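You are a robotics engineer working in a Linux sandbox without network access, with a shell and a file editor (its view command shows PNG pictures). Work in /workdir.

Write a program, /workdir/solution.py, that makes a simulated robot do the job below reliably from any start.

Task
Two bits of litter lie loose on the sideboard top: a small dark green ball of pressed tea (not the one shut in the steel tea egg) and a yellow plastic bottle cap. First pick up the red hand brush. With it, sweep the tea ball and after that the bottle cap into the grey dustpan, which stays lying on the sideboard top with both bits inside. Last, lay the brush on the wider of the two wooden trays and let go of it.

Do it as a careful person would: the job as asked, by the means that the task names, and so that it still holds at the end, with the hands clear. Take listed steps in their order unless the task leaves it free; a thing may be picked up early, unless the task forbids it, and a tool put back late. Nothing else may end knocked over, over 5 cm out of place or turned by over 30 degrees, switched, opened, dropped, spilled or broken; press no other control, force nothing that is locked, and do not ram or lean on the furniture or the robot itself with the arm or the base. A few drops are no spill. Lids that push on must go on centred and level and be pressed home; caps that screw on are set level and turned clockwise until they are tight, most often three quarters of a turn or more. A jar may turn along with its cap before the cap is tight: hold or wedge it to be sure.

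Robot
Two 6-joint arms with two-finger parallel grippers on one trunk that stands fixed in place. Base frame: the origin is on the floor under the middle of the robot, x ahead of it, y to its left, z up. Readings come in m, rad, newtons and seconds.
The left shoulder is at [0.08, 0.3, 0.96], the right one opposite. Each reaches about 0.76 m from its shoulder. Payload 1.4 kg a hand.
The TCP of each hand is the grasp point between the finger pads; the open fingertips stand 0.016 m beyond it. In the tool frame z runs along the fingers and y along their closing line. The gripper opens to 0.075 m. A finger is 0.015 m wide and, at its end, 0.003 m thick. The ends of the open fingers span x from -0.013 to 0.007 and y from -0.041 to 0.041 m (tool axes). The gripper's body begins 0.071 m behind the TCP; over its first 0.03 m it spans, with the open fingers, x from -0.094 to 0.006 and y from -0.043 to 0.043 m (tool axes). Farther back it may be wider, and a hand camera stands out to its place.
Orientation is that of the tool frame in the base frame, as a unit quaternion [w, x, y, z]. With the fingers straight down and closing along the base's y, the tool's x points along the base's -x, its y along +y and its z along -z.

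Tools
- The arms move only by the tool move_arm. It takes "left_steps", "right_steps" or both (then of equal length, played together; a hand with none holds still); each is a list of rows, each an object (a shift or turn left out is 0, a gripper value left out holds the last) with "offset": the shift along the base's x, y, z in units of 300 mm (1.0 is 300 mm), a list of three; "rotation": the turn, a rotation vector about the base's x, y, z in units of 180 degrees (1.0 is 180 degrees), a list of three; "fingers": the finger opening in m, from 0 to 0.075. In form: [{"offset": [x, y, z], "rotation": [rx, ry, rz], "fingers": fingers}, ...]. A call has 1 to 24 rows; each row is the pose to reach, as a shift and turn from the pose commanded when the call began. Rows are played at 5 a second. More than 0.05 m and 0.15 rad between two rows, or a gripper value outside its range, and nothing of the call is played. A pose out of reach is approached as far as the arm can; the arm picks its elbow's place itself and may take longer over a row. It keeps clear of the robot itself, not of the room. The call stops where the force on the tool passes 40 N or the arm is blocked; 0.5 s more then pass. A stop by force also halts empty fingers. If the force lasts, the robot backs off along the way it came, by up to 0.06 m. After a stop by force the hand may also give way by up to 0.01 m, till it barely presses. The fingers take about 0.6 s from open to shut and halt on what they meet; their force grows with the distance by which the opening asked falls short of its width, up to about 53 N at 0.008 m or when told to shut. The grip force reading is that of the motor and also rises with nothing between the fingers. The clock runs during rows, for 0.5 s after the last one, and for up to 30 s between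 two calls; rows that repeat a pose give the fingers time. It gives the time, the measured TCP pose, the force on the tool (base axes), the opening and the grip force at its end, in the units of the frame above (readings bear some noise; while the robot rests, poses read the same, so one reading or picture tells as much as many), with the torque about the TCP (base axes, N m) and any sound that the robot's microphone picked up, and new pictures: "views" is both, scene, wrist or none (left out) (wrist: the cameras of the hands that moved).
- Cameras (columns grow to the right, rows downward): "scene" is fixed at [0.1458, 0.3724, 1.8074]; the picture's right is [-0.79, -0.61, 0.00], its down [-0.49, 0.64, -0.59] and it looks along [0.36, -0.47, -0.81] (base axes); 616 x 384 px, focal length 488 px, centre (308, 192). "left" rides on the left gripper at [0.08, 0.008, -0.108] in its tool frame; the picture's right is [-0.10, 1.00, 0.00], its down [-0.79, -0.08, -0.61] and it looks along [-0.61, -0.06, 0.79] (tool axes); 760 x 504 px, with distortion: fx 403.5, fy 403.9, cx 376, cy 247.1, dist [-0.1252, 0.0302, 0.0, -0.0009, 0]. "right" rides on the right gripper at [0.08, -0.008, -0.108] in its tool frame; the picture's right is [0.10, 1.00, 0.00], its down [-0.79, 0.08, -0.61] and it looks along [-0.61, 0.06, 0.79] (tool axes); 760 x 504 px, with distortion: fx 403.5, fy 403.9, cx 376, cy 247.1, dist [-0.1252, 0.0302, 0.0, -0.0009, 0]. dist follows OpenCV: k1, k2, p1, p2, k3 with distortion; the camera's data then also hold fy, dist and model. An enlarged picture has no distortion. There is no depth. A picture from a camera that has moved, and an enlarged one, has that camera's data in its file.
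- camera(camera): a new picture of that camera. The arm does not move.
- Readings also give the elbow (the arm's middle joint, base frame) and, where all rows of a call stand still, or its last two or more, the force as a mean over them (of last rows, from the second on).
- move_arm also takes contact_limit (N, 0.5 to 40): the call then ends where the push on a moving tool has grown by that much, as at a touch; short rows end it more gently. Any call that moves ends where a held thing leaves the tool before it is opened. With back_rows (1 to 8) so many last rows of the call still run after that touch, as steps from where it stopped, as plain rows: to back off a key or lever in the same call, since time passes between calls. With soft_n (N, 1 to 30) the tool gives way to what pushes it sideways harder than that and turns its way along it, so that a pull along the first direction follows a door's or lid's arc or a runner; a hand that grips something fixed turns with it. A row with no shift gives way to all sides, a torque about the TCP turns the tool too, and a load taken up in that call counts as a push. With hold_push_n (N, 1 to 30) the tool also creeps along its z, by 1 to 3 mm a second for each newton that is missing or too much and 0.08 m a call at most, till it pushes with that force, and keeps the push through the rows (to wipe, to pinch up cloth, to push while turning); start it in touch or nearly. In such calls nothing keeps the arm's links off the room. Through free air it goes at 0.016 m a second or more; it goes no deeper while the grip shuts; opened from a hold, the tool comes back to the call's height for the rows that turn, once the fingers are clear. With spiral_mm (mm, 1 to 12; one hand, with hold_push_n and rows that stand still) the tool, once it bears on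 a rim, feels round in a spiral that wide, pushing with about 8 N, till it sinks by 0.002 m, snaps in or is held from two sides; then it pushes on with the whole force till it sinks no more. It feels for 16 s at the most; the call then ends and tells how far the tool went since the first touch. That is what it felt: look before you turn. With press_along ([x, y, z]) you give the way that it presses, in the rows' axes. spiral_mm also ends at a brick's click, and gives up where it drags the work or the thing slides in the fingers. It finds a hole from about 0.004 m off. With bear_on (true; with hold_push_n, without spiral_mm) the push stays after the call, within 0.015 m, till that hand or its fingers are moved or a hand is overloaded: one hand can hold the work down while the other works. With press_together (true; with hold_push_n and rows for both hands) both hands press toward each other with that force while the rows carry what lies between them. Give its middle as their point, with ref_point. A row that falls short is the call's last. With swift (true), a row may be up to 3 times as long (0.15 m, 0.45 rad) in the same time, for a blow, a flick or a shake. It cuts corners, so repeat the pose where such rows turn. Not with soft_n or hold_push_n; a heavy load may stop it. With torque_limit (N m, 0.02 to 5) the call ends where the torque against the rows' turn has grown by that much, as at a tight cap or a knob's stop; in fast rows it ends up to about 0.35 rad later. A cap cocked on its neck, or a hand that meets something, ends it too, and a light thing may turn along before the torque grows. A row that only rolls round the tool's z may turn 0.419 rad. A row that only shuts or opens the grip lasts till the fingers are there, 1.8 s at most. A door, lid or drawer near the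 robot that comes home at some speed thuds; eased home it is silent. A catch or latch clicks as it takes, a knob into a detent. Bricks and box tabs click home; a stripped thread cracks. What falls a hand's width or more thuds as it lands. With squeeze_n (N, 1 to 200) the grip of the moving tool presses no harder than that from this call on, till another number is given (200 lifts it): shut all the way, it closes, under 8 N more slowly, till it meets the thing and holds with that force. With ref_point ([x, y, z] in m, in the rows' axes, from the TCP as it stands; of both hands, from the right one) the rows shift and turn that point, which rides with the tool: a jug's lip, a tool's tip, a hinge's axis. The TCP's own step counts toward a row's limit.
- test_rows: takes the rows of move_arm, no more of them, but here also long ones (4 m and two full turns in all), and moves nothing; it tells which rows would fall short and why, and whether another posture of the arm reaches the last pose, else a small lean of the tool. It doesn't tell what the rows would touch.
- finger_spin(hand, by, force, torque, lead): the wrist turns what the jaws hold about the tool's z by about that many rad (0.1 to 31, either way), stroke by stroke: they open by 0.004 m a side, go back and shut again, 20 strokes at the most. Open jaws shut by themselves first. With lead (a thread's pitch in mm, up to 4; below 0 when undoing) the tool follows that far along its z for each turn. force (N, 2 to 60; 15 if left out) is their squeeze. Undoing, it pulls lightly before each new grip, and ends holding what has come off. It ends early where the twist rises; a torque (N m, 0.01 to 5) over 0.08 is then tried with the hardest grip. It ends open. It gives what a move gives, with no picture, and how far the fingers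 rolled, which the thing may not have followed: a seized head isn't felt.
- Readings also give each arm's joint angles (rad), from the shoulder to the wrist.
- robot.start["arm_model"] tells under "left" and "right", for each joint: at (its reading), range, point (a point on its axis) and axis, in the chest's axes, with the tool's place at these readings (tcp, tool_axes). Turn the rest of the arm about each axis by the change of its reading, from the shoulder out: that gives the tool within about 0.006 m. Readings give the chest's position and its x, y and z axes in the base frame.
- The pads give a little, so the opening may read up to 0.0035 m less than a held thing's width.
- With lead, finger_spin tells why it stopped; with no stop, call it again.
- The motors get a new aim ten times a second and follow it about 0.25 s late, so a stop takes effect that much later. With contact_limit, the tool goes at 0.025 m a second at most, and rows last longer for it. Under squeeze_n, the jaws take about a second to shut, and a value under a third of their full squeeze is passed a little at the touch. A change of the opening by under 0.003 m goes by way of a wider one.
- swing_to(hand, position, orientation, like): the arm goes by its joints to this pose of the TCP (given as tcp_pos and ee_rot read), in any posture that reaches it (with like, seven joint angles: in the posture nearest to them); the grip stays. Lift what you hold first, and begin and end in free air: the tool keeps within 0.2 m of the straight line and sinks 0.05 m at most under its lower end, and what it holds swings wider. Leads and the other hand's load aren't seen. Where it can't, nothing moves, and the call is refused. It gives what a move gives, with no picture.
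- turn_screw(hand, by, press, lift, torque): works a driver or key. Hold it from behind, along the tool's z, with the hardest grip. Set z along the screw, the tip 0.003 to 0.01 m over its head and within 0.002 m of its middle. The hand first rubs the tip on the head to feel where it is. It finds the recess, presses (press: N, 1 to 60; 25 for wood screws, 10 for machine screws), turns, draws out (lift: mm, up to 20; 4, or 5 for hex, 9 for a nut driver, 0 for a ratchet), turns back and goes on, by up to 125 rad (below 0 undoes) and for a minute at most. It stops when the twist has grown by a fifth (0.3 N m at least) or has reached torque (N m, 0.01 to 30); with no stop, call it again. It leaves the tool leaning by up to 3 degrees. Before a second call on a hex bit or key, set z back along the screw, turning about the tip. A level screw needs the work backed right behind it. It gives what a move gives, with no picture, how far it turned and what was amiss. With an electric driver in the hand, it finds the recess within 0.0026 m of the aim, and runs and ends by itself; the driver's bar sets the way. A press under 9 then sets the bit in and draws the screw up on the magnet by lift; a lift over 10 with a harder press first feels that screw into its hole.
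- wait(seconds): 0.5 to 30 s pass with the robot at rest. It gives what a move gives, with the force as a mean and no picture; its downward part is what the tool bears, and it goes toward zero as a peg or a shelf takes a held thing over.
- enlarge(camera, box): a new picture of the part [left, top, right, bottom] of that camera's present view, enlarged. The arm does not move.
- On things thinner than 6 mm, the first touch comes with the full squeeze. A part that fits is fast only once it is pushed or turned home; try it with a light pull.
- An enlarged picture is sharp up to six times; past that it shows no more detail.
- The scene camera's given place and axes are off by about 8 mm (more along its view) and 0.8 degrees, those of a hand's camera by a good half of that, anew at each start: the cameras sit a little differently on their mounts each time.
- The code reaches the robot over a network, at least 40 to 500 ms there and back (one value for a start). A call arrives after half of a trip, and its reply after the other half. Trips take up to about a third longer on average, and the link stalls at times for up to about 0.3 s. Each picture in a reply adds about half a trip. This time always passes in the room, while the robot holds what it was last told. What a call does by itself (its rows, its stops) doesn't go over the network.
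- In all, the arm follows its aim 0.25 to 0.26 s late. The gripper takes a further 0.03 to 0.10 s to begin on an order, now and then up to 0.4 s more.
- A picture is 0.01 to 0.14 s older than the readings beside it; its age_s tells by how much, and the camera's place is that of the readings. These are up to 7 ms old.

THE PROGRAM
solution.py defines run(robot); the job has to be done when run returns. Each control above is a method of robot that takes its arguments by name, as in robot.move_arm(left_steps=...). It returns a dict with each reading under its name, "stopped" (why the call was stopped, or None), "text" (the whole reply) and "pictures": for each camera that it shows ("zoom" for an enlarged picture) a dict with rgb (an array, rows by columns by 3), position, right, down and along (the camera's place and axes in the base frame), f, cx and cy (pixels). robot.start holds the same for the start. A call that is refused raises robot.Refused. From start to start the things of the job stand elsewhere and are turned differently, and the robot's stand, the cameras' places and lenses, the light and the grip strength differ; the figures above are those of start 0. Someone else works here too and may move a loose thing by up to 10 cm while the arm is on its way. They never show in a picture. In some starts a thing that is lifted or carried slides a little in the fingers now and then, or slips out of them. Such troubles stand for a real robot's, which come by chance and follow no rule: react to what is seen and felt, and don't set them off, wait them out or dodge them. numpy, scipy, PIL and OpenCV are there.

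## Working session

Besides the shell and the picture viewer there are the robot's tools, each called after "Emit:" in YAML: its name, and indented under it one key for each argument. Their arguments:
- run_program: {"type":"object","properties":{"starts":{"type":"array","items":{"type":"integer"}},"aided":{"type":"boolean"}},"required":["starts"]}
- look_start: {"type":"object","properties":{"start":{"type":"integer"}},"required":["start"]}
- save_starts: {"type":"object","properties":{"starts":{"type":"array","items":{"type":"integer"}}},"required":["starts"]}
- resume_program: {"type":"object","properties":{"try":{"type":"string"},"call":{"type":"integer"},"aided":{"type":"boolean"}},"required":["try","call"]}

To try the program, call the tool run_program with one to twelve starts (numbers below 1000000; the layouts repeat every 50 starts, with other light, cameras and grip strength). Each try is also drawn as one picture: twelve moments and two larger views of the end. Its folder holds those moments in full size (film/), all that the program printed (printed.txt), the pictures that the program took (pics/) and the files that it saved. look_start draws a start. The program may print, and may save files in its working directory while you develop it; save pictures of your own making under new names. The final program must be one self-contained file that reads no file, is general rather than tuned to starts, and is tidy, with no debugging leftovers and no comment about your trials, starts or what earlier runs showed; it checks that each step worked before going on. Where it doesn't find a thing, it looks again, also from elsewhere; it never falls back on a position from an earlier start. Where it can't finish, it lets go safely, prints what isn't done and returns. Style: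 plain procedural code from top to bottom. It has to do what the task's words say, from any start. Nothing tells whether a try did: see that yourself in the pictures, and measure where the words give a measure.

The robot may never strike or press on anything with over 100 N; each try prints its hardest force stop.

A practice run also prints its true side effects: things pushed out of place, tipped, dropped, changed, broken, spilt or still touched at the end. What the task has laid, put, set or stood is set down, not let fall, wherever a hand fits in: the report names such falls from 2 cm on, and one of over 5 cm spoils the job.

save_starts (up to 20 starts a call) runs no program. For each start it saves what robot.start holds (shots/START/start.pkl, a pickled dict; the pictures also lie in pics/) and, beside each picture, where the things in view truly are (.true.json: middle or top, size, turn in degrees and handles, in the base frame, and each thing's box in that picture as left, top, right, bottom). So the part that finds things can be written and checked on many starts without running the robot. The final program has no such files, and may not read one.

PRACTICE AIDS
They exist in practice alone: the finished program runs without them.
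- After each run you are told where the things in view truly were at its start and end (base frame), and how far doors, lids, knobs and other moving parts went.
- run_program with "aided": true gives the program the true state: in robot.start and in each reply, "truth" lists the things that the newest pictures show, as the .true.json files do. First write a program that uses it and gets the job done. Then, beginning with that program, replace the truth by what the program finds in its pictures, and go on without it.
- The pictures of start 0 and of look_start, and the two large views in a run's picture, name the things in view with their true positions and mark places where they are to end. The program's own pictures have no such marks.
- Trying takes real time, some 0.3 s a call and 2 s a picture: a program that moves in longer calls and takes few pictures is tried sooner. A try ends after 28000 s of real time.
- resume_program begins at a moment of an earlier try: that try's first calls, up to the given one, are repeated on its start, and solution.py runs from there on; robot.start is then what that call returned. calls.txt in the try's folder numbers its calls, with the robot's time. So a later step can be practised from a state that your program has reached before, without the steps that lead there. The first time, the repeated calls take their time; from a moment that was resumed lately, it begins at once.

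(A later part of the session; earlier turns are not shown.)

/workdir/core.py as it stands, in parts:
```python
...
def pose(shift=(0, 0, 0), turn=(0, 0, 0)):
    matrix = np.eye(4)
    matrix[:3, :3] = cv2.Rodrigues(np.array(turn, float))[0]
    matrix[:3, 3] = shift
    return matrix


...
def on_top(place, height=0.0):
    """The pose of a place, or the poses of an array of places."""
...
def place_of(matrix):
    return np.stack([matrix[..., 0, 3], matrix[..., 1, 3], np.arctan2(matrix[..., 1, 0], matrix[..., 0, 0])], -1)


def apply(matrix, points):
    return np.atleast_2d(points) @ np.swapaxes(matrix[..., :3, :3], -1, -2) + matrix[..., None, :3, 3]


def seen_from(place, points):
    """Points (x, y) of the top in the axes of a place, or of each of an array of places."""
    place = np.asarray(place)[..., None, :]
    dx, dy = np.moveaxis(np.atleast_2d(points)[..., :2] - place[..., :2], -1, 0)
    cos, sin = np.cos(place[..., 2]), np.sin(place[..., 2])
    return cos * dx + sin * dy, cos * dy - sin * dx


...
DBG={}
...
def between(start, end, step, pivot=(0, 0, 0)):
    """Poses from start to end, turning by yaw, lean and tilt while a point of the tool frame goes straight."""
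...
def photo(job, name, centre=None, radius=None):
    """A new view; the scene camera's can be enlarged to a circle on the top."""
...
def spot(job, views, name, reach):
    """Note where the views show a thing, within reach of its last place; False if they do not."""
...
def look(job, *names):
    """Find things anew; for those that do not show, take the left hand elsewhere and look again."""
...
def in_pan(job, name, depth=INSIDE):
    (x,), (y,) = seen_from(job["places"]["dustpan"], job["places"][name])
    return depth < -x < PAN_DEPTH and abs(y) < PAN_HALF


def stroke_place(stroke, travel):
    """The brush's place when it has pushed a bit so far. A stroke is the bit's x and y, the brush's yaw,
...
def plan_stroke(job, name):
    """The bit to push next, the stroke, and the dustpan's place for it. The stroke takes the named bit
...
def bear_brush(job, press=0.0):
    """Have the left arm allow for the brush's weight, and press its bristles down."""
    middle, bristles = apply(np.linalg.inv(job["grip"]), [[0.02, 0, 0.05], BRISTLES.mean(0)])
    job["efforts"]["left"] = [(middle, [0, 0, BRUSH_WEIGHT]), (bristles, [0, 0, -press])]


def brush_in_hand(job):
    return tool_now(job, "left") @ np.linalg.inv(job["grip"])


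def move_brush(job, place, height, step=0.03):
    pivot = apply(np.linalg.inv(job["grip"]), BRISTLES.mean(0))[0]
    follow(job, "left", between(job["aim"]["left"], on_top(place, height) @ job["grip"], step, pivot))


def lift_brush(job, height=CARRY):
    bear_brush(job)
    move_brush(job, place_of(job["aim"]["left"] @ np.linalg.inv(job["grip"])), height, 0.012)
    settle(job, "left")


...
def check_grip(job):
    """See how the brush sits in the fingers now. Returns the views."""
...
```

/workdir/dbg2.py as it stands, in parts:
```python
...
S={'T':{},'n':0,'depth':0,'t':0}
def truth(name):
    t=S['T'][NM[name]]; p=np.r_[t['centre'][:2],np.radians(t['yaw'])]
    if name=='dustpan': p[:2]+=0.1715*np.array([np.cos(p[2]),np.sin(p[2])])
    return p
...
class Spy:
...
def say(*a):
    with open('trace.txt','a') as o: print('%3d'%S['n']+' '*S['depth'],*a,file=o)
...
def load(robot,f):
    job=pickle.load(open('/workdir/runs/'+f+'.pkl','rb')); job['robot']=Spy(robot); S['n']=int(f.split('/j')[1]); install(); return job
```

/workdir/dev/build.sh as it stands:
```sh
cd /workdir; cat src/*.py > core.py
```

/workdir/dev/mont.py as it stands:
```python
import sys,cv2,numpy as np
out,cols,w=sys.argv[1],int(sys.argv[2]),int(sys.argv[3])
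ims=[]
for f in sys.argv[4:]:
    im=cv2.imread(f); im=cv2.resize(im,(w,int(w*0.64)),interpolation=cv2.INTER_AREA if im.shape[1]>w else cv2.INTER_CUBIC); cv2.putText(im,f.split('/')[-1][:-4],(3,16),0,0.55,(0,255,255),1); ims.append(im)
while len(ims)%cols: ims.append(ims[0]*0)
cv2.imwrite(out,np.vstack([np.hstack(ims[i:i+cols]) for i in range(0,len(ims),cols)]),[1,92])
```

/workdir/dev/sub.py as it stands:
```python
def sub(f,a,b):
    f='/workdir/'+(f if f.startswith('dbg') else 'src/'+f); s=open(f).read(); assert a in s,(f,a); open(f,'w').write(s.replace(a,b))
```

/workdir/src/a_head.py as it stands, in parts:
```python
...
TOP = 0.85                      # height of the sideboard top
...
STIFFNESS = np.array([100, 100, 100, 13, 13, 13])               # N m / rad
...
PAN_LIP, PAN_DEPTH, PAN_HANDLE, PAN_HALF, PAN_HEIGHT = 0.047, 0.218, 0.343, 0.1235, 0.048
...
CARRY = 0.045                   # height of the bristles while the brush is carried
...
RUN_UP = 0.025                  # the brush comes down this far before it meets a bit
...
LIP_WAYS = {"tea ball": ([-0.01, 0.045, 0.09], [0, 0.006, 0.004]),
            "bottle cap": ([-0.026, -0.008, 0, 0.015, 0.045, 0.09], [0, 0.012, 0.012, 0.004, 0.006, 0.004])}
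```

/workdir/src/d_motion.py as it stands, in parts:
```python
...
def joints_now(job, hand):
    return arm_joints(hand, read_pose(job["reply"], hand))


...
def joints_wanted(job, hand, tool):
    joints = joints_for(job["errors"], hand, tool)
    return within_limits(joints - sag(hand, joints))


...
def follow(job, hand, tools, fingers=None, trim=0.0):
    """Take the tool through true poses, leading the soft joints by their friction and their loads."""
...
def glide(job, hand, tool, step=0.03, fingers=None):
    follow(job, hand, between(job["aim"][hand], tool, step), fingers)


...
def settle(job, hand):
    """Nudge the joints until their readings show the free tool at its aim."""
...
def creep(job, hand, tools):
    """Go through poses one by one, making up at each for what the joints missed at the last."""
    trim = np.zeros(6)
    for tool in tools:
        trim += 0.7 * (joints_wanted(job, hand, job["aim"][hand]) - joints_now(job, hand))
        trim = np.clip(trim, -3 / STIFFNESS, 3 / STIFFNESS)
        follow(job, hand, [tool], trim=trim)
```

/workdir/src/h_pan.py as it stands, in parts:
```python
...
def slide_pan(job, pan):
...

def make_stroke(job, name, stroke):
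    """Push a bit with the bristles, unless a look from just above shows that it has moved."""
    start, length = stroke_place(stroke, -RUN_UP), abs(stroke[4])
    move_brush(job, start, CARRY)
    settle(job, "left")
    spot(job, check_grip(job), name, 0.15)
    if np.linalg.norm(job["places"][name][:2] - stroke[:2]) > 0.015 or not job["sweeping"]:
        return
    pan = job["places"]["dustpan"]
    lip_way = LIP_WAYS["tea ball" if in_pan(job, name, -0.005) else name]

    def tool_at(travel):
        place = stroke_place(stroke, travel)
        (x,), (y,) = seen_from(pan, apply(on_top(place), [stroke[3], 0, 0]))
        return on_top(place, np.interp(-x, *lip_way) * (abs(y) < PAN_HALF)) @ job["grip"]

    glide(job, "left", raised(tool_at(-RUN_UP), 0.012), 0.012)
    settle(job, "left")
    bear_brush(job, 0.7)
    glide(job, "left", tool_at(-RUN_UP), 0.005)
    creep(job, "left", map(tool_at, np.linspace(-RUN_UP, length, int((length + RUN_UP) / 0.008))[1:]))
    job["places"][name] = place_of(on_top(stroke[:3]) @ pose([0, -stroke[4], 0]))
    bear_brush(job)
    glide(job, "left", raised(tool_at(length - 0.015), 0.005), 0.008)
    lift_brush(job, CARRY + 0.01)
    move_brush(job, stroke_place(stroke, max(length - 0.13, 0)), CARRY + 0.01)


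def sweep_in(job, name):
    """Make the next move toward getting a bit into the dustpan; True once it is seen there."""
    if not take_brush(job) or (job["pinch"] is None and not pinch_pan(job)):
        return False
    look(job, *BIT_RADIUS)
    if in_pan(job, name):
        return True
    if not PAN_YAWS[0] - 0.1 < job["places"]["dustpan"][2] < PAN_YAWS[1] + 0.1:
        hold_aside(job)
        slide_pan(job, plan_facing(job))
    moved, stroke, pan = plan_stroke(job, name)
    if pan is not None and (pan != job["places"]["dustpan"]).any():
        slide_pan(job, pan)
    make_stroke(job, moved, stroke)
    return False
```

```bash
cd /workdir && cat exp.py | head -120; cat queue.txt; ls runs/022_start4 | head -20; tail -60 runs/022_start4/printed.txt | cut -c1-220
```

```text
from dbg import *
def trial(robot,f,roll=0,press=1.5,s=0.064,stops=(0.065,),step=0.006,h=0,pitch=0):
    job=load(robot,f+'/j3'); P=place_of(tool_now(job,'right')@np.linalg.inv(job['pinch']))
    job['grip']=handle_grip(-0.075,0,0.65); check_grip(job)
    x,y=seen_from(P,job['cap']); x,y=x[0],y[0]
    def at(depth,z=0,r=roll): return on_top(P,z+abs(np.sin(r))*0.02)@pose([-depth,y,0],[0,0,-np.pi/2])@pose(turn=[r,0,0])@pose(turn=[0,pitch,0])@pose([-s,0,0])@job['grip']
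    bear_brush(job); c=apply(on_top(P),[-.02,y,0])[0]
    glide(job,'left',at(-x-0.06,CARRY)); glide(job,'left',at(-x-0.06,h),0.008)
    bear_brush(job,[0,0,-press]); follow(job,'left',[job['aim']['left']]*2)
    for k,d in enumerate(stops):
        d=np.atleast_1d(d); glide(job,'left',at(d[0],*(d[1:] if len(d)>1 else [h])),step); rep(job,'%d_%d'%(k,d[0]*1e3),at=c,rad=.09 if k<len(stops)-1 else .2)
    return job

def pop():
    import fcntl
    with open('/workdir/queue.txt','r+') as f:
        fcntl.flock(f,fcntl.LOCK_EX); L=f.read().strip().split('\n'); f.seek(0); f.truncate(); f.write('\n'.join(L[1:]))
    print(L[0]); return eval('dict(%s)'%L[0])
def truthnow(job,at=None):
    r=job['robot']; T=job['T']
    for cam in ('right','scene','left'):
        t={t['name']:t for t in r.camera(camera=cam)['truth']}; T.update(t)
        if 'lid' in t and 'dustpan' in t: break
    else: print('unseen')
    x,y=seen_from(truth(T,'dustpan'),T['lid']['centre']); return x[0],y[0],T['lid']['tilt']

def series(robot,f,sets,s=0.07):
    job=load(robot,f+'/j3'); job['grip']=handle_grip(-0.075,0,0.65); check_grip(job)
    x,y,t=truthnow(job)
    def at(depth,z=0,r=0): return on_top(P,z+abs(np.sin(r))*0.008)@pose([-depth,np.clip(y,-.03,.03),0],[0,0,-np.pi/2])@pose(turn=[r,0,0])@pose([-s,0,0])@job['grip']
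    def up(): bear_brush(job); glide(job,'left',raised(job['aim']['left'],.06))
    for k,S in enumerate(sets):
        roll,step,way,trace=[S.get(k,d) for k,d in(('roll',0),('step',.008),('way',0),('trace',0))]
        P=place_of(tool_now(job,'right')@np.linalg.inv(job['pinch']))
        glide(job,'left',at(-x-0.05,.06,roll),.04); glide(job,'left',at(-x-0.05,0,roll),0.012)
        bear_brush(job,[0,0,-.7]); glide(job,'left',at(-0.045,0,roll),.012); out=''
        poses=[job['aim']['left']]
        for i,(d,z) in enumerate(way): poses+=between(poses[-1],at(d/1e3,z/1e3,roll),step)
        def gen():
            nonlocal out,y1
            for i,p in enumerate(poses[1:]):
                yield p
                if trace or i==len(poses)-2:
                    dq=(joints_now(job,'left')-job['command']['left'])*1e3
                    x,y1,t=truthnow(job); B=job['T']['hand brush']
                    out+=' | c%d t%d b%d f%d q%d'%(x*1e3,t,seen_from(truth(job['T'],'dustpan'),B['centre'])[0][0]*1e3,B['foot_top_z'][0]*1e3-850,dq[4])
        y1=y
        if S.get('tip'):
            A=job['aim']['right']; job['efforts']['right']=[(apply(np.linalg.inv(job['pinch']),[0,0,0]),[0,0,-5])]
            glide(job,'right',A@np.linalg.inv(job['pinch'])@pose(turn=[0,S['tip'],0])@job['pinch'],.005)
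        creep(job,'left',gen())
        if S.get('tip'): out+=' pan%d'%(job['T']['dustpan']['foot_top_z'][1]*1e3-850); glide(job,'left',at(-.05,0,roll),.012); job['aim']['right']=A; press_pan(job,3)
        print(str({k:v for k,v in S.items() if k!='way'}).replace(' ','').replace("'",''),out,end=''); y=y1
        up(); x,y,t=truthnow(job); print(' then %d,%d t%d'%(x*1e3,y*1e3,t))
        if x<-0.115 or abs(y)>.09 or k==len(sets)-1: break
        d=min(max(-x,0)+.05,.15); glide(job,'left',at(d,.06)); glide(job,'left',at(d,.004),.012); bear_brush(job,[0,0,-1]); glide(job,'left',at(-.03),.012); glide(job,'left',at(-.015),.012); up()
        x,y,t=truthnow(job)
        if x<0.01 or abs(y)>.09: print('lost',x,y,t); break
calls.txt
film
film.png
pics
printed.txt
solution.py
{'roll': -0.35, 'step': 0.012, 'lip': 0} no  66>14,19 t6 f-3 dq5 49 pan64
{'roll': -0.35, 'step': 0.025, 'lip': 0} no  64>13,20 t8 f-3 dq5 39 pan64
{'roll': -0.35, 'step': 0.039, 'lip': 0} IN  65>-27,14 t170 f-4 dq5 29 pan64
{'roll': -0.2, 'step': 0.012, 'lip': 0} no  60>16,10 t180 f-3 dq5 68 pan64
{'roll': -0.2, 'step': 0.025, 'lip': 0} no  63>14,10 t168 f-3 dq5 66 pan64
{'roll': -0.2, 'step': 0.039, 'lip': 0} no  60>13,3 t166 f-5 dq5 60 pan64
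{'roll': 0, 'step': 0.012, 'lip': 0} no  61>15,5 t179 f-5 dq5 79 pan64
{'roll': 0, 'step': 0.025, 'lip': 0} no  60>13,3 t163 f-5 dq5 74 pan64
{'roll': 0, 'step': 0.039, 'lip': 0} no  62>11,5 t158 f-5 dq5 71 pan64
{'roll': 0.2, 'step': 0.012, 'lip': 0} no  63>15,8 t178 f-10 dq5 73 pan64
{'roll': 0.2, 'step': 0.025, 'lip': 0} no  60>14,9 t174 f-9 dq5 72 pan64
{'roll': 0.2, 'step': 0.039, 'lip': 0} no  61>14,11 t173 f-9 dq5 68 pan64
{'roll': -0.35, 'step': 0.012, 'lip': 4} no  61>13,3 t168 f-3 dq5 69 pan64
{'roll': -0.35, 'step': 0.025, 'lip': 4} no  59>14,1 t172 f-4 dq5 75 pan64
{'roll': -0.35, 'step': 0.039, 'lip': 4} no  60>-12,-4 t55 f-4 dq5 62 pan64
{'roll': -0.2, 'step': 0.012, 'lip': 4} no  60>15,-7 t0 f-4 dq5 79 pan64
{'roll': -0.2, 'step': 0.025, 'lip': 4} no  58>159,-9 t0 f-4 dq5 31 pan64
{'roll': -0.2, 'step': 0.039, 'lip': 4} no  159>12,-14 t20 f-3 dq5 59 pan64
{'roll': 0, 'step': 0.012, 'lip': 4} no  63>15,-16 t5 f-4 dq5 78 pan64
{'roll': 0, 'step': 0.025, 'lip': 4} IN  61>-17,-36 t10 f-3 dq5 45 pan64
{'roll': 0, 'step': 0.039, 'lip': 4} no  61>10,-35 t28 f-5 dq5 67 pan64
{'roll': 0.2, 'step': 0.012, 'lip': 4} no  60>146,-24 t0 f-10 dq5 53 pan64
{'roll': 0.2, 'step': 0.025, 'lip': 4} no  146>15,-27 t5 f-9 dq5 70 pan64
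{'roll': 0.2, 'step': 0.039, 'lip': 4} no  60>130,-16 t0 f-10 dq5 57 pan64
```

```bash
cd /workdir && ls runs/027_start126/pics | tail -75 | tr '\n' ' '; python3 - <<'E'
import json,glob
f=sorted(glob.glob('shots/4/pics/*scene*.true.json'))[0]
for t in json.load(open(f)) if isinstance(json.load(open(f)),list) else json.load(open(f)).get('things'):
    if t['name'] in('lid','dustpan','hand brush','pressed tea nugget'): print(t)
E
```

```text
317_zoom.png 319_zoom.json 319_zoom.png 330_zoom.json 330_zoom.png 331_left.json 331_left.png 332_right.json 332_right.png 335_zoom.json 335_zoom.png 336_left.json 336_left.png 337_right.json 337_right.png 341_zoom.json 341_zoom.png 342_left.json 342_left.png 343_right.json 343_right.png 351_zoom.json 351_zoom.png 354_zoom.json 354_zoom.png 356_zoom.json 356_zoom.png 358_zoom.json 358_zoom.png 360_zoom.json 360_zoom.png 362_zoom.json 362_zoom.png 364_zoom.json 364_zoom.png 366_zoom.json 366_zoom.png 368_zoom.json 368_zoom.png 370_zoom.json 370_zoom.png 372_zoom.json 372_zoom.png 374_zoom.json 374_zoom.png 384_zoom.json 384_zoom.png 385_left.json 385_left.png 386_right.json 386_right.png 388_zoom.json 388_zoom.png 389_left.json 389_left.png 390_right.json 390_right.png 392_zoom.json 392_zoom.png 393_left.json 393_left.png 394_right.json 394_right.png 396_zoom.json 396_zoom.png 397_left.json 397_left.png 398_right.json 398_right.png 400_zoom.json 400_zoom.png 401_left.json 401_left.png 402_right.json 402_right.png {'name': 'hand brush', 'centre': [0.41, 0.305, 0.889], 'size': [0.284, 0.036, 0.078], 'yaw': -73.0, 'tilt': 0, 'foot_top_z': [0.85, 0.928], 'handles': [[0.385, 0.386, 0.913]], 'box': [336, 231, 472, 265]}
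{'name': 'pressed tea nugget', 'centre': [0.664, 0.056, 0.859], 'size': [0.026, 0.026, 0.018], 'yaw': -97.0, 'tilt': 0, 'foot_top_z': [0.85, 0.867], 'box': [229, 280, 241, 291]}
{'name': 'dustpan', 'centre': [0.59, -0.258, 0.882], 'size': [0.343, 0.245, 0.064], 'yaw': 90.0, 'tilt': 0, 'foot_top_z': [0.85, 0.914], 'handles': [[0.59, -0.377, 0.899]], 'box': [108, 169, 248, 272]}
{'name': 'lid', 'centre': [0.52, -0.02, 0.856], 'size': [0.032, 0.032, 0.013], 'yaw': -90.0, 'tilt': 0, 'foot_top_z': [0.85, 0.863], 'box': [247, 228, 261, 240]}
```

```bash
cd /workdir && cd runs/027_start126/pics && python3 /workdir/dev/mont.py /workdir/pics/m126.png 4 1600 351_zoom.png 354_zoom.png 356_zoom.png 358_zoom.png 360_zoom.png 362_zoom.png 364_zoom.png 366_zoom.png 368_zoom.png 370_zoom.png 372_zoom.png 374_zoom.png; cat /workdir/dbg.py | head -50
```

```text
import sys,pickle; sys.path.insert(0,'/workdir')
import core
from core import *
np.set_printoptions(suppress=True,precision=0,linewidth=200)
NM={'tea ball':'pressed tea nugget','bottle cap':'lid','brush':'hand brush','dustpan':'dustpan','wide tray':'wide wooden tray'}
def truth(T,name):
    t=T[NM[name]]; p=np.r_[t['centre'][:2],np.radians(t['yaw'])]
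    if name=='dustpan': p[:2]+=0.1715*np.array([np.cos(p[2]),np.sin(p[2])])
    return p
def save(job,name):
    pickle.dump({k:v for k,v in job.items() if k!='robot'},open(name+'.pkl','wb'))
def load(robot,f):
    job=pickle.load(open('/workdir/runs/'+f+'.pkl','rb')); job['robot']=robot; return job
def rep(job,tag,hand='left',at=None,rad=0.2):
    r=job['robot']; got=[]
    class R:
        def camera(s,**k): got.append(r.camera(**k)); return got[-1]
        def enlarge(s,**k): got.append(r.enlarge(**k)); return got[-1]
    v=photo({**{k:job[k] for k in('scene','reply','errors')},'robot':R()},'scene',at,rad); cv2.imwrite('z_%s.png'%tag,v['rgb'][...,::-1])
    T=job.setdefault('T',{}); T.update({t['name']:t for t in got[0]['truth']})
    P=truth(T,'dustpan'); s='%-7s'%tag
    for n in('brush','bottle cap','tea ball'):
        t=T[NM[n]]; x,y=seen_from(P,t['centre']); s+=' %s %d %d f%d y%d t%d |'%(n[-3:],x[0]*1e3,y[0]*1e3,round(t['foot_top_z'][0]*1e3-850),t['yaw'],t['tilt'])
    t=T['dustpan']; s+=' pan %.3f %.3f y%d t%d f%d/%d'%(*P[:2],t['yaw'],t['tilt'],*[round(z*1e3-850) for z in t['foot_top_z']])
    print(s,'dq',(joints_now(job,hand)-joints_wanted(job,hand,job['aim'][hand]))*1e3,'w%.1f'%(job['reply'][hand+'_width']*1e3))
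    return T
```

View /workdir/pics/m126.png

```text
read_image /workdir/pics/m126.png failed: ret.returncode=1, ret.stderr=b'convert: the picture is 6400x3072 pixels; each side may be at most 4096\n'
```

```bash
cd /workdir && cd runs/027_start126/pics && python3 /workdir/dev/mont.py /workdir/pics/m126.png 3 520 351_zoom.png 358_zoom.png 360_zoom.png 362_zoom.png 364_zoom.png 366_zoom.png 368_zoom.png 370_zoom.png 372_zoom.png
```

```text
(no output)
```

View /workdir/pics/m126.png

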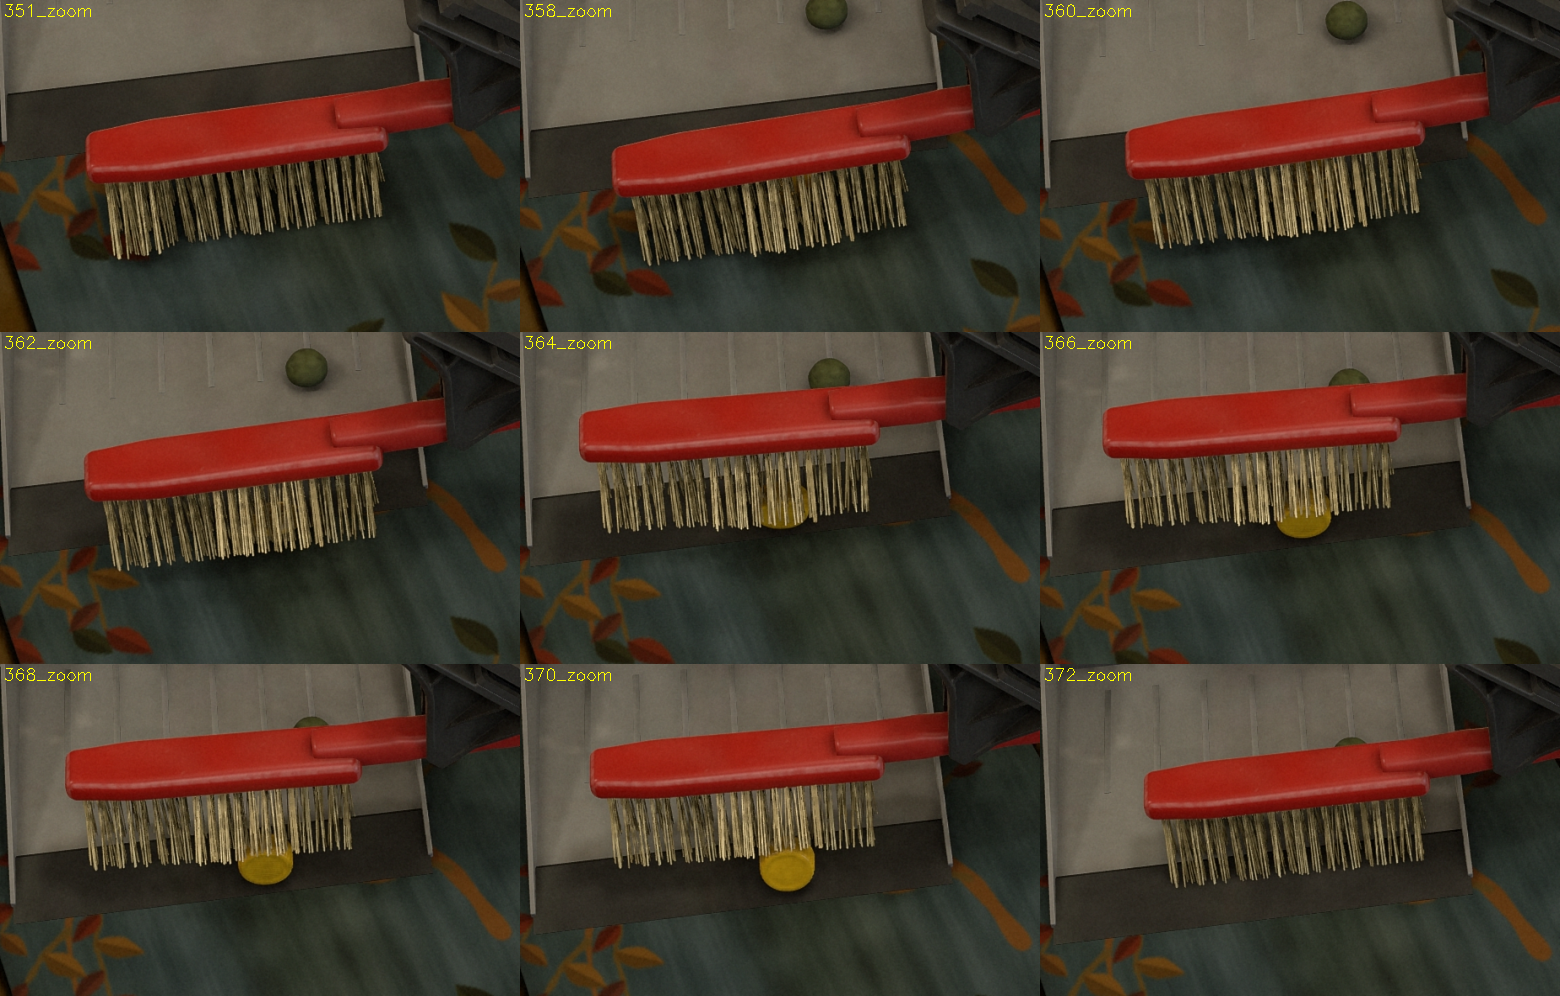

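```bash
cd /workdir && for s in 227 234; do grep -B6 -A13 -m1 ' lip ' runs/027_start$s/trace.txt | cut -c1-150; done; grep -H 'SWEEP_IN bottle cap' runs/027*/trace.txt | awk -F: '!s[$1]++'
```

```text
184 SWEEP_IN bottle cap
187  tea ball (423 -188 0) s[100. 100.  99.] err (-1 1 0) tilt0 f4 pan [-106.   25.]
187  bottle cap (535 -20 0) s[100.  11.  86.] err (-2 0 0) tilt0 f0 pan [ 61. -88.]
187  plan 4 bottle cap (535 -20 -16) [ 49. 192.] pan (545 -109 75)
196  grip [-74.  -0.  61.] y0 t34 l0 w21.7 agree 133 h49 true f40 t1 err [ 3. -1.  7.] panerr (1 1 0)
196  bottle cap (536 -21 0) s[100.  38.   0.] err (-1 -1 0) tilt0 f0 pan [85. 28.]
241  lip 
      aim  48  0 est  52  2 true  58 f-1 t 1 z0 cap  40 t0
      aim  40  0 est  44  2 true  51 f-2 t 1 z-1 cap  32 t0
      aim  31  0 est  36  1 true  41 f-2 t 1 z-1 cap  26 t0
      aim  23  1 est  25  1 true  31 f-1 t 1 z-1 cap  15 t0
      aim  15  7 est  25  1 true  30 f-1 t 2 z-1 cap  15 t0
      aim   6 12 est  19  2 true  24 f-2 t 2 z0 cap  15 t2
      aim  -1 11 est  10  2 true  16 f-2 t 3 z1 cap  14 t7
      aim  -9  6 est   2  2 true  12 f-1 t 2 z0 cap  14 t11
      aim -18  4 est  -5  3 true   7 f-1 t 2 z0 cap  13 t14
      aim -26  4 est  -9  3 true   6 f-2 t 3 z0 cap  12 t16
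      aim -34  5 est -12  4 true   7 f-2 t 3 z1 cap  13 t17
      aim -43  5 est -95 12 true -88 f-1 t 7 z5 cap   4 t176
      aim -51  5 est -95  4 true -80 f 1 t 5 z4 cap   4 t176
194 SWEEP_IN bottle cap
197  tea ball (484 -204 0) s[100. 100.  99.] err (6 -4 0) tilt0 f4 pan [-120.   39.]
197  bottle cap (630 -31 0) s[100.   6.  85.] err (4 0 0) tilt0 f0 pan [  55. -106.]
197  plan 3 bottle cap (630 -31 -16) [ 79. 182.] pan (599 -97 76)
208  grip [-74.  -0.  61.] y0 t35 l0 w21.5 agree 143 h47 true f41 t0 err [ 5. -2.  7.] panerr (3 0 0)
208  bottle cap (629 -33 0) s[100.  12.   2.] err (3 -2 0) tilt0 f0 pan [ 71. -15.]
246  lip 
      aim  42  0 est  46  5 true  53 f-2 t 1 z0 cap  36 t0
      aim  34  0 est  37  5 true  44 f-2 t 1 z0 cap  28 t0
      aim  25  0 est  25  4 true  32 f-2 t 1 z0 cap  18 t0
      aim  16  6 est  20  4 true  27 f-2 t 2 z1 cap  13 t15
      aim   8 11 est  17  4 true  24 f-4 t 3 z2 cap  13 t15
      aim   0 11 est  14  4 true  22 f-5 t 3 z2 cap  13 t15
      aim  -9  7 est   4  4 true  14 f-4 t 3 z2 cap  13 t19
      aim -17  4 est  -4  4 true   9 f-2 t 3 z1 cap  10 t24
      aim -26  4 est -10  3 true  10 f-1 t 3 z1 cap  11 t25
      aim -34  5 est -15  4 true   6 f 0 t 3 z1 cap  10 t30
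      aim -43  5 est -97  6 true -79 f 3 t 4 z4 cap -107 t0
      aim -52  5 est -86  5 true -70 f 3 t 3 z4 cap -107 t0
249 SWEEP_IN bottle cap
runs/027_start102/trace.txt:192 SWEEP_IN bottle cap
runs/027_start126/trace.txt:226 SWEEP_IN bottle cap
runs/027_start13/trace.txt:205 SWEEP_IN bottle cap
runs/027_start216/trace.txt:221 SWEEP_IN bottle cap
runs/027_start22/trace.txt:169 SWEEP_IN bottle cap
runs/027_start220/trace.txt:161 SWEEP_IN bottle cap
runs/027_start227/trace.txt:184 SWEEP_IN bottle cap
runs/027_start229/trace.txt:151 SWEEP_IN bottle cap
runs/027_start234/trace.txt:194 SWEEP_IN bottle cap
runs/027_start35/trace.txt:165 SWEEP_IN bottle cap
```

```bash
cd /workdir && cat dev/sub.py && python3 - <<'E'
import sys; sys.path.insert(0,'dev')
from sub import sub
sub('src/d_motion.py','''        trim += 0.7 * (joints_wanted(job, hand, job["aim"][hand]) - joints_now(job, hand))
        trim = np.clip(trim, -3 / STIFFNESS, 3 / STIFFNESS)
        follow(job, hand, [tool], trim=trim)''','''        trim = 0.85 * trim + 0.7 * (joints_wanted(job, hand, job["aim"][hand]) - joints_now(job, hand))
        DBG['trim']=trim
        follow(job, hand, [tool], trim=np.clip(trim, -3 / STIFFNESS, 3 / STIFFNESS))''')
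s=open('src/h_pan.py').read()
a=s.index('def make_stroke'); b=s.index('def sweep_in')
s=s[:a]+'''def push(job, stroke, lip_way):
    """Bring the bristles down, feel where the top is, and take them along a stroke and up again."""
    def tool_at(travel, height):
        return on_top(stroke_place(stroke, travel), height) @ job["grip"]

    contact = [stroke[3], 0, 0]
    travels = np.arange(-RUN_UP, abs(stroke[4]), 0.001)
    x, y = seen_from(job["places"]["dustpan"], apply(on_top(stroke_place(stroke, travels)), contact)[:, 0])
    heights = np.interp(-x, *lip_way) * (abs(y) < PAN_HALF)
    way = np.c_[travels, heights][heights < CARRY]
    covered = np.cumsum(np.linalg.norm(np.diff(way, axis=0, prepend=way[:1]), axis=1))
    way = way[np.searchsorted(covered, np.linspace(0, covered[-1], int(covered[-1] / 0.007)))]
    glide(job, "left", tool_at(-RUN_UP, way[0, 1] + 0.015), 0.012)
    settle(job, "left")
    bear_brush(job, 0.7)
    glide(job, "left", tool_at(*way[0]), 0.005)
    way[:, 1] += np.clip(apply(brush_in_hand(job), contact)[0, 2] - TOP - way[0, 1], -0.01, 0.01)
    DBG['floor']=way[0,1]-heights[0]
    job["aim"]["left"] = tool_at(*way[0])
    creep(job, "left", [tool_at(*point) for point in way[1:]])
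    bear_brush(job)
    glide(job, "left", tool_at(*way[-1] + [-0.015, 0.005]), 0.008)
    lift_brush(job, CARRY + 0.01)
    return way[-1, 0]


def make_stroke(job, name, stroke):
    """Push a bit with the bristles, unless a look from just above shows that it has moved."""
    move_brush(job, stroke_place(stroke, -RUN_UP), CARRY)
    settle(job, "left")
    spot(job, check_grip(job), name, 0.15)
    if np.linalg.norm(job["places"][name][:2] - stroke[:2]) > 0.015 or not job["sweeping"]:
        return
    length = push(job, stroke, LIP_WAYS["tea ball" if in_pan(job, name, -0.003) else name])
    job["places"][name] = place_of(on_top(stroke[:3]) @ pose([0, -length * np.sign(stroke[4]), 0]))
    move_brush(job, stroke_place(stroke, length - 0.13), CARRY + 0.01)


'''+s[b:]
open('src/h_pan.py','w').write(s)
sub('src/a_head.py','([-0.026, -0.008, 0, 0.015, 0.045, 0.09], [0, 0.012, 0.012, 0.004, 0.006, 0.004])','([-0.028, -0.008, 0.005, 0.024, 0.044], [0, 0.012, 0.017, 0.019, 0.046])')
E
sh dev/build.sh
cat > exp2.py <<'E'
"""flip series: resume at SWEEP_IN bottle cap"""
import dbg2; from dbg2 import *
def capnow(job):
    photo(job,'scene',apply(on_top(job['places']['dustpan']),[0,0,0])[0],0.3)
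    x,y=seen_from(truth('dustpan'),truth('bottle cap')); return x[0],y[0],S['T']['lid']['tilt']
def series(robot,f,ways,contact=0.049,pics=()):
    job=pickle.load(open('/workdir/runs/'+f+'.pkl','rb')); job['robot']=Spy(robot)
    moved,stroke,pan=plan_stroke(job,'bottle cap')
    if pan is None: make_stroke(job,moved,stroke); look(job,'bottle cap'); moved,stroke,pan=plan_stroke(job,'bottle cap')
    slide_pan(job,pan); creep0=core.creep; L=[]
    def watch(job,hand,tools):
        def gen():
            for p in tools:
                yield p
                B=apply(brush_in_hand(job),[contact,0,0]); b=seen_from(job['places']['dustpan'],B)[0][0]
                if b<0.036:
                    s='%d/%d'%(b*1e3,(B[0,2]-DBG['floor'])*1e3-850)+'q%d'%(abs(DBG['trim'][3:]).max()*130)
                    if S['pics']: x,y,t=capnow(job); s+=':%d^%d'%(x*1e3,t)
                    L.append(s)
        creep0(job,hand,gen())
    core.creep=watch; x,y,t=capnow(job); first=True
    def go(length,way,x):
        nonlocal first
        P=job['places']['dustpan']; st=np.r_[apply(on_top(P),[x,y,0])[0,:2],P[2]-np.pi/2,contact,length]
        move_brush(job,stroke_place(st,-RUN_UP),CARRY+.005); settle(job,'left')
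        if first: check_grip(job); first=False
        push(job,st,way)
    for k,(nm,way) in enumerate(ways):
        contact=[0.049,0.079][int(y<0)]
        L.clear(); S['pics']=k in pics; t0=t; go(x+.1,np.array(way)/1e3,x); x,y1,t=capnow(job)
        say(nm,'t%d fl%d'%(t0,DBG['floor']*1e3),'=> %d %+d t%d'%(x*1e3,(y1-y)*1e3,t),'|',' '.join(L)); y=y1; S['pics']=False
        if abs(y)>.06 or x<-.07 or x>.2: say('lost',y); break
        if x<.04:
            go(x-.05,LIP_WAYS['tea ball'],x); x,y,t=capnow(job)
            if abs(y)>.06 or x<.015 or x>.2: say('lost',x,y,t); break
E
cat > solution.py <<'E'
import sys; sys.path.insert(0,'/workdir')
from exp2 import *
A=('A',[[-28,-8,5,24,44],[0,12,17,19,46]])
def run(robot):
    series(robot,'027_start126/j226',[A]*10,pics=(0,1,2))
E
```

```text
def sub(f,a,b):
    f='/workdir/'+(f if f.startswith('dbg') else 'src/'+f); s=open(f).read(); assert a in s,(f,a); open(f,'w').write(s.replace(a,b))Traceback (most recent call last):
  File "<stdin>", line 3, in <module>
  File "/workdir/dev/sub.py", line 2, in sub
    f='/workdir/'+(f if f.startswith('dbg') else 'src/'+f); s=open(f).read(); assert a in s,(f,a); open(f,'w').write(s.replace(a,b))
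                                                              ~~~~^^^
FileNotFoundError: [Errno 2] No such file or directory: '/workdir/src/src/d_motion.py'
```

Emit:
resume_program:
  try: "027_start126"
  call: 226
  aided: true

```text
start 126: the program crashed; ended at 375 s after 10 calls; force stops 0; side effects: dustpan was pushed out of place; dustpan is still touched; hand brush is still touched; picture: runs/028_start126/film.png
truly, at the start (base frame, m): hand brush middle [0.504, 0.307, 0.889], turned -87.0 degrees; pressed tea nugget middle [0.645, -0.001, 0.859], turned -40.0 degrees; dustpan middle [0.69, -0.308, 0.882], turned 90.0 degrees; lid middle [0.62, -0.07, 0.856], turned -90.0 degrees; wide wooden tray middle [0.777, 0.272, 0.859], turned 102.0 degrees; middle left sideboard drawer middle [0.637, -0.339, 0.715], slid to 0.0 (shut 0.0, open 0.32)
truly, at the end (base frame, m): hand brush middle [0.65, 0.121, 0.935], turned -12.0 degrees; pressed tea nugget middle [0.594, -0.132, 0.864], turned -48.0 degrees; dustpan middle [0.638, -0.215, 0.882], turned 79.0 degrees; lid middle [0.687, 0.068, 0.856], turned -103.0 degrees; wide wooden tray middle [0.777, 0.272, 0.859], turned 102.0 degrees; far left sideboard drawer middle [0.637, 0.144, 0.715], slid to 0.0 (shut 0.0, open 0.32); narrow wooden tray middle [0.902, -0.157, 0.859], turned -105.0 degrees; torn wrapper scrap middle [0.909, -0.095, 0.86], its own corners [[0.912, -0.107, 0.858], [0.893, -0.099, 0.858], [0.905, -0.092, 0.861], [0.922, -0.082, 0.858]], 100% lying open; empty tea wrapper middle [0.929, -0.131, 0.862], its own corners [[0.899, -0.119, 0.858], [0.906, -0.17, 0.862], [0.975, -0.152, 0.87], [0.959, -0.088, 0.861]], 100% lying open; glass middle [0.998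, -0.374, 0.893], turned -90.0 degrees
truly, parts that move: middle left sideboard drawer slides from 0 (shut) to 320 (open) mm: 0 at the start, 0 to 0 on the way, 0 at the end; far left sideboard drawer slides from 0 (shut) to 320 (open) mm: 0 at the start, 0 to 0 on the way, 0 at the end
Traceback (most recent call last):
  File "solution.py", line 5, in run
    series(robot,'027_start126/j226',[A]*10,pics=(0,1,2))
    ~~~~~~^^^^^^^^^^^^^^^^^^^^^^^^^^^^^^^^^^^^^^^^^^^^^^^
  File "/workdir/exp2.py", line 30, in series
    L.clear(); S['pics']=k in pics; t0=t; go(x+.1,np.array(way)/1e3,x); x,y1,t=capnow(job)
                                          ~~^^^^^^^^^^^^^^^^^^^^^^^^^^
  File "/workdir/exp2.py", line 27, in go
    push(job,st,way)
    ^^^^
NameError: name 'push' is not defined
```

```bash
cd /workdir; cat runs/028*/trace.txt
```

```text
cat: 'runs/028*/trace.txt': No such file or directory
```

```bash
cd /workdir && python3 - <<'E'
import sys; sys.path.insert(0,'dev')
from sub import sub
sub('d_motion.py','''        trim += 0.7 * (joints_wanted(job, hand, job["aim"][hand]) - joints_now(job, hand))
        trim = np.clip(trim, -3 / STIFFNESS, 3 / STIFFNESS)
        follow(job, hand, [tool], trim=trim)''','''        trim = 0.85 * trim + 0.7 * (joints_wanted(job, hand, job["aim"][hand]) - joints_now(job, hand))
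        DBG['trim']=trim
        follow(job, hand, [tool], trim=np.clip(trim, -3 / STIFFNESS, 3 / STIFFNESS))''')
s=open('src/h_pan.py').read()
a=s.index('def make_stroke'); b=s.index('def sweep_in')
s=s[:a]+'''def push(job, stroke, lip_way):
    """Bring the bristles down, feel where the top is, and take them along a stroke and up again."""
    def tool_at(travel, height):
        return on_top(stroke_place(stroke, travel), height) @ job["grip"]

    contact = [stroke[3], 0, 0]
    travels = np.arange(-RUN_UP, abs(stroke[4]), 0.001)
    x, y = seen_from(job["places"]["dustpan"], apply(on_top(stroke_place(stroke, travels)), contact)[:, 0])
    heights = np.interp(-x, *lip_way) * (abs(y) < PAN_HALF)
    way = np.c_[travels, heights][heights < CARRY]
    covered = np.cumsum(np.linalg.norm(np.diff(way, axis=0, prepend=way[:1]), axis=1))
    way = way[np.searchsorted(covered, np.linspace(0, covered[-1], int(covered[-1] / 0.007)))]
    glide(job, "left", tool_at(-RUN_UP, way[0, 1] + 0.015), 0.012)
    settle(job, "left")
    bear_brush(job, 0.7)
    glide(job, "left", tool_at(*way[0]), 0.005)
    way[:, 1] += np.clip(apply(brush_in_hand(job), contact)[0, 2] - TOP - way[0, 1], -0.01, 0.01)
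    DBG['floor']=way[0,1]-heights[0]
    job["aim"]["left"] = tool_at(*way[0])
    creep(job, "left", [tool_at(*point) for point in way[1:]])
    bear_brush(job)
    glide(job, "left", tool_at(*way[-1] + [-0.015, 0.005]), 0.008)
    lift_brush(job, CARRY + 0.01)
    return way[-1, 0]


def make_stroke(job, name, stroke):
    """Push a bit with the bristles, unless a look from just above shows that it has moved."""
    move_brush(job, stroke_place(stroke, -RUN_UP), CARRY)
    settle(job, "left")
    spot(job, check_grip(job), name, 0.15)
    if np.linalg.norm(job["places"][name][:2] - stroke[:2]) > 0.015 or not job["sweeping"]:
        return
    length = push(job, stroke, LIP_WAYS["tea ball" if in_pan(job, name, -0.003) else name])
    job["places"][name] = place_of(on_top(stroke[:3]) @ pose([0, -length * np.sign(stroke[4]), 0]))
    move_brush(job, stroke_place(stroke, length - 0.13), CARRY + 0.01)


'''+s[b:]
open('src/h_pan.py','w').write(s)
sub('a_head.py','([-0.026, -0.008, 0, 0.015, 0.045, 0.09], [0, 0.012, 0.012, 0.004, 0.006, 0.004])','([-0.028, -0.008, 0.005, 0.024, 0.044], [0, 0.012, 0.017, 0.019, 0.046])')
E
sh dev/build.sh; python3 -c "import exp2; print(exp2.push)"
```

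```text
<function push at 0x7f439baeefc0>
```

Emit:
resume_program:
  try: "027_start126"
  call: 226
  aided: true

```text
start 126: the program ran to its end; ended at 809 s after 392 calls; force stops 0; side effects: water bottle/cap on the floor; dustpan was pushed out of place; dustpan is still touched; hand brush is still touched; picture: runs/029_start126/film.png
truly, at the start (base frame, m): hand brush middle [0.504, 0.307, 0.889], turned -87.0 degrees; pressed tea nugget middle [0.645, -0.001, 0.859], turned -40.0 degrees; dustpan middle [0.69, -0.308, 0.882], turned 90.0 degrees; lid middle [0.62, -0.07, 0.856], turned -90.0 degrees; wide wooden tray middle [0.777, 0.272, 0.859], turned 102.0 degrees; middle left sideboard drawer middle [0.637, -0.339, 0.715], slid to 0.0 (shut 0.0, open 0.32)
truly, at the end (base frame, m): hand brush middle [0.607, -0.063, 0.936], turned -12.0 degrees; pressed tea nugget middle [0.583, -0.081, 0.865], turned -29.0 degrees; dustpan middle [0.637, -0.215, 0.882], turned 78.0 degrees; lid middle [2.669, 4.843, 0.016], turned -50.0 degrees; wide wooden tray middle [0.78, 0.278, 0.859], turned 103.0 degrees; narrow wooden tray middle [0.902, -0.157, 0.859], turned -105.0 degrees; torn wrapper scrap middle [0.909, -0.095, 0.86], its own corners [[0.912, -0.107, 0.858], [0.893, -0.099, 0.858], [0.905, -0.092, 0.861], [0.922, -0.082, 0.858]], 100% lying open; empty tea wrapper middle [0.929, -0.131, 0.862], its own corners [[0.899, -0.119, 0.858], [0.906, -0.17, 0.862], [0.975, -0.152, 0.87], [0.959, -0.088, 0.861]], 100% lying open; glass middle [0.998, -0.374, 0.893], turned -90.0 degrees
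truly, parts that move: middle left sideboard drawer slides from 0 (shut) to 320 (open) mm: 0 at the start, 0 to 0 on the way, 0 at the end; far left sideboard drawer slides from 0 (shut) to 320 (open) mm: 0 at the start, 0 to 0 on the way, 0 at the end
```

```bash
cd /workdir; cat runs/029*/trace.txt
```

```text
 59 A t0 fl6 => -10 +4 t171 | 33/1q2:14^0 27/2q2:14^2 23/3q4:14^5 15/9q5:13^17 1/21q5:6^50 -13/29q5:-13^80 -16/28q4:-13^80 -19/28q3:-13^80 -21/27q3:-12^80 -25/28q4:-14^83 -38/32q4:-18^97 -42/16q3:-10^171 -40/26q1:-10^171
121 A t180 fl10 => 17 +21 t180 | 32/2q3:14^179 26/4q3:14^176 19/6q4:14^172 12/7q5:13^166 2/13q5:8^143 -11/29q6:-4^96 -27/24q5:-4^97 -27/24q3:-4^97 -27/26q2:-5^98 -35/31q2:-12^72 -35/17q2:17^180 -44/41q1:17^180
187 A t180 fl10 => -63 +0 t180 | 35/7q7:15^179 29/7q7:14^173 25/9q6:13^168 18/11q7:12^159 11/13q8:-28^170 -15/12q9:-39^171 -14/15q5:-39^171 -16/16q4:-41^176 -26/18q3:-52^173 -29/20q2:-55^173 -34/25q2:-63^180 -41/31q2:-63^180 -44/38q1:-63^180
254 A t180 fl10 => 38 -23 t90 | 34/5q6 31/6q5 26/8q6 20/10q7 12/10q8 4/14q8 -9/18q8 -12/18q7 -18/21q7 -38/28q7 -37/29q6 -38/38q4 -45/26q2
300 A t90 fl10 => 105 +1 t90 | 32/5q4 24/6q5 20/7q5 11/9q5 5/10q4 -2/13q4 -14/14q3 -19/15q2 -26/18q1 -32/21q2 -34/27q2 -36/28q1 -39/47q1
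340 A t90 fl10 => 170 +0 t90 | 28/5q4 22/6q4 14/7q4 8/8q3 3/9q3 -4/12q2 -10/13q1 -19/14q1 -25/18q1 -29/20q1 -37/29q2 -36/27q2 -38/40q3
392 A t90 fl10 => 5198 -939 t90 | 34/-2q3 27/-2q4 21/1q4 16/3q4 7/11q3 2/10q2 -4/14q1 -11/14q1 -19/15q2 -26/18q2 -28/23q1 -33/28q2 -35/31q2 -37/34q1
392 lost -0.9359785925348656
```

```bash
cd /workdir && grep -l swift runs/00*/solution.py runs/01*/solution.py runs/02*/solution.py
cat > exp2.py <<'E'
"""coax series: resume at SWEEP_IN bottle cap"""
import dbg2; from dbg2 import *
def capnow(job):
    photo(job,'scene',apply(on_top(job['places']['dustpan']),[0,0,0])[0],0.2)
    x,y=seen_from(truth('dustpan'),truth('bottle cap')); return x[0],y[0],S['T']['lid']['tilt']
def series(robot,f,ways,pics=()):
    job=pickle.load(open('/workdir/runs/'+f+'.pkl','rb')); job['robot']=Spy(robot)
    moved,stroke,pan=plan_stroke(job,'bottle cap')
    if pan is None: make_stroke(job,moved,stroke); look(job,'bottle cap'); moved,stroke,pan=plan_stroke(job,'bottle cap')
    slide_pan(job,pan); trials(job,ways,pics)
def trials(job,ways,pics=()):
    x,y,t=capnow(job); P=job['places']['dustpan']; fl=0
    def at(b,s,z): return on_top(P,z/1e3+fl)@pose([b/1e3,y,0],[0,0,-np.pi/2])@pose([s/1e3-contact,0,0])@job['grip']
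    def now():
        B=apply(brush_in_hand(job),[contact,0,0]); b,s=np.ravel(seen_from(P,B)); return b*1e3,(y-s)*1e3,(B[0,2]-fl)*1e3-850
    for k,(nm,contact,way) in enumerate(ways):
        contact/=1e3; t0=t; L=[]; b0=x*1e3+45
        glide(job,'left',at(b0,0,45)); glide(job,'left',at(b0,0,12),.015); bear_brush(job,.7); glide(job,'left',at(b0,0,0),.006); glide(job,'left',at(50,0,0),.012)
        fl+=now()[2]/1e3; poses=[at(50,0,0)]; job['aim']['left']=poses[0]
        for p in way: poses+=between(poses[-1],at(*p),.0085)
        def gen():
            for i,p in enumerate(poses[1:]):
                yield p
                if i<2: continue
                s='%d,%d/%d'%now()
                if k in pics: c=capnow(job); s+=':%d^%d'%(c[0]*1e3,c[2])
                L.append(s)
        creep(job,'left',gen()); c=capnow(job); bear_brush(job)
        follow(job,'left',[at(way[-1][0]+d,way[-1][1],z) for d,z in((8,way[-1][2]-3),(20,5),(35,8),(40,25),(40,45))])
        x,y1,t=capnow(job)
        say(nm,'t%d fl%d'%(t0,fl*1e3),'end %d^%d'%(c[0]*1e3,c[2]),'=> %d %+d t%d'%(x*1e3,(y1-y)*1e3,t),'|',' '.join(L)); y=y1
        if abs(y)>.07 or x<-.07 or x>.2 or 60<t<120: say('lost',y); break
        if x<.012 and k<len(ways)-1:
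            b0=x*1e3-42; glide(job,'left',at(b0,0,45)); bear_brush(job,.7); glide(job,'left',at(b0,0,4),.012); glide(job,'left',at(22,0,0),.012); bear_brush(job)
            follow(job,'left',[at(10,0,5),at(5,0,25),at(5,0,45)]); x,y,t=capnow(job)
            if abs(y)>.07 or x<.013 or x>.2: say('lost',x,y,t); break
E
cat > solution.py <<'E'
import sys; sys.path.insert(0,'/workdir')
from exp2 import *
A=('A',79,[(30,0,0),(14,0,9),(10,32,9),(6,0,9)])
B=('B',49,[(30,0,0),(14,0,9),(10,-32,9),(6,0,9)])
def run(robot):
    series(robot,'027_start126/j226',[A,B]*3,pics=(0,1,2,3))
E
```

```text
(no output)
```

Emit:
resume_program:
  try: "027_start126"
  call: 226
  aided: true

```text
start 126: the program ran to its end; ended at 563 s after 188 calls; force stops 0; side effects: dustpan was pushed out of place; dustpan is still touched; hand brush is still touched; picture: runs/030_start126/film.png
truly, at the start (base frame, m): hand brush middle [0.504, 0.307, 0.889], turned -87.0 degrees; pressed tea nugget middle [0.645, -0.001, 0.859], turned -40.0 degrees; dustpan middle [0.69, -0.308, 0.882], turned 90.0 degrees; lid middle [0.62, -0.07, 0.856], turned -90.0 degrees; wide wooden tray middle [0.777, 0.272, 0.859], turned 102.0 degrees; middle left sideboard drawer middle [0.637, -0.339, 0.715], slid to 0.0 (shut 0.0, open 0.32)
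truly, at the end (base frame, m): hand brush middle [0.591, 0.015, 0.931], turned -12.0 degrees; pressed tea nugget middle [0.594, -0.132, 0.863], turned -48.0 degrees; dustpan middle [0.637, -0.216, 0.882], turned 78.0 degrees; lid middle [0.647, -0.027, 0.856], turned -69.0 degrees; wide wooden tray middle [0.777, 0.272, 0.859], turned 102.0 degrees; middle left sideboard drawer middle [0.637, -0.339, 0.715], slid to 0.0 (shut 0.0, open 0.32); far left sideboard drawer middle [0.637, 0.144, 0.715], slid to 0.0 (shut 0.0, open 0.32); narrow wooden tray middle [0.902, -0.157, 0.859], turned -105.0 degrees; torn wrapper scrap middle [0.909, -0.095, 0.86], its own corners [[0.912, -0.107, 0.858], [0.893, -0.099, 0.858], [0.905, -0.092, 0.861], [0.922, -0.082, 0.858]], 100% lying open; empty tea wrapper middle [0.929, -0.131, 0.862], its own corners [[0.899, -0.119, 0.858], [0.906, -0.17, 0.862], [0.975, -0.152, 0.87], [0.959, -0.088, 0.861]], 100% lying open; glass middle [0.998, -0.374, 0.893], turned -90.0 degrees
truly, parts that move: middle left sideboard drawer slides from 0 (shut) to 320 (open) mm: 0 at the start, 0 to 0 on the way, 0 at the end; far left sideboard drawer slides from 0 (shut) to 320 (open) mm: 0 at the start, 0 to 0 on the way, 0 at the end
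```

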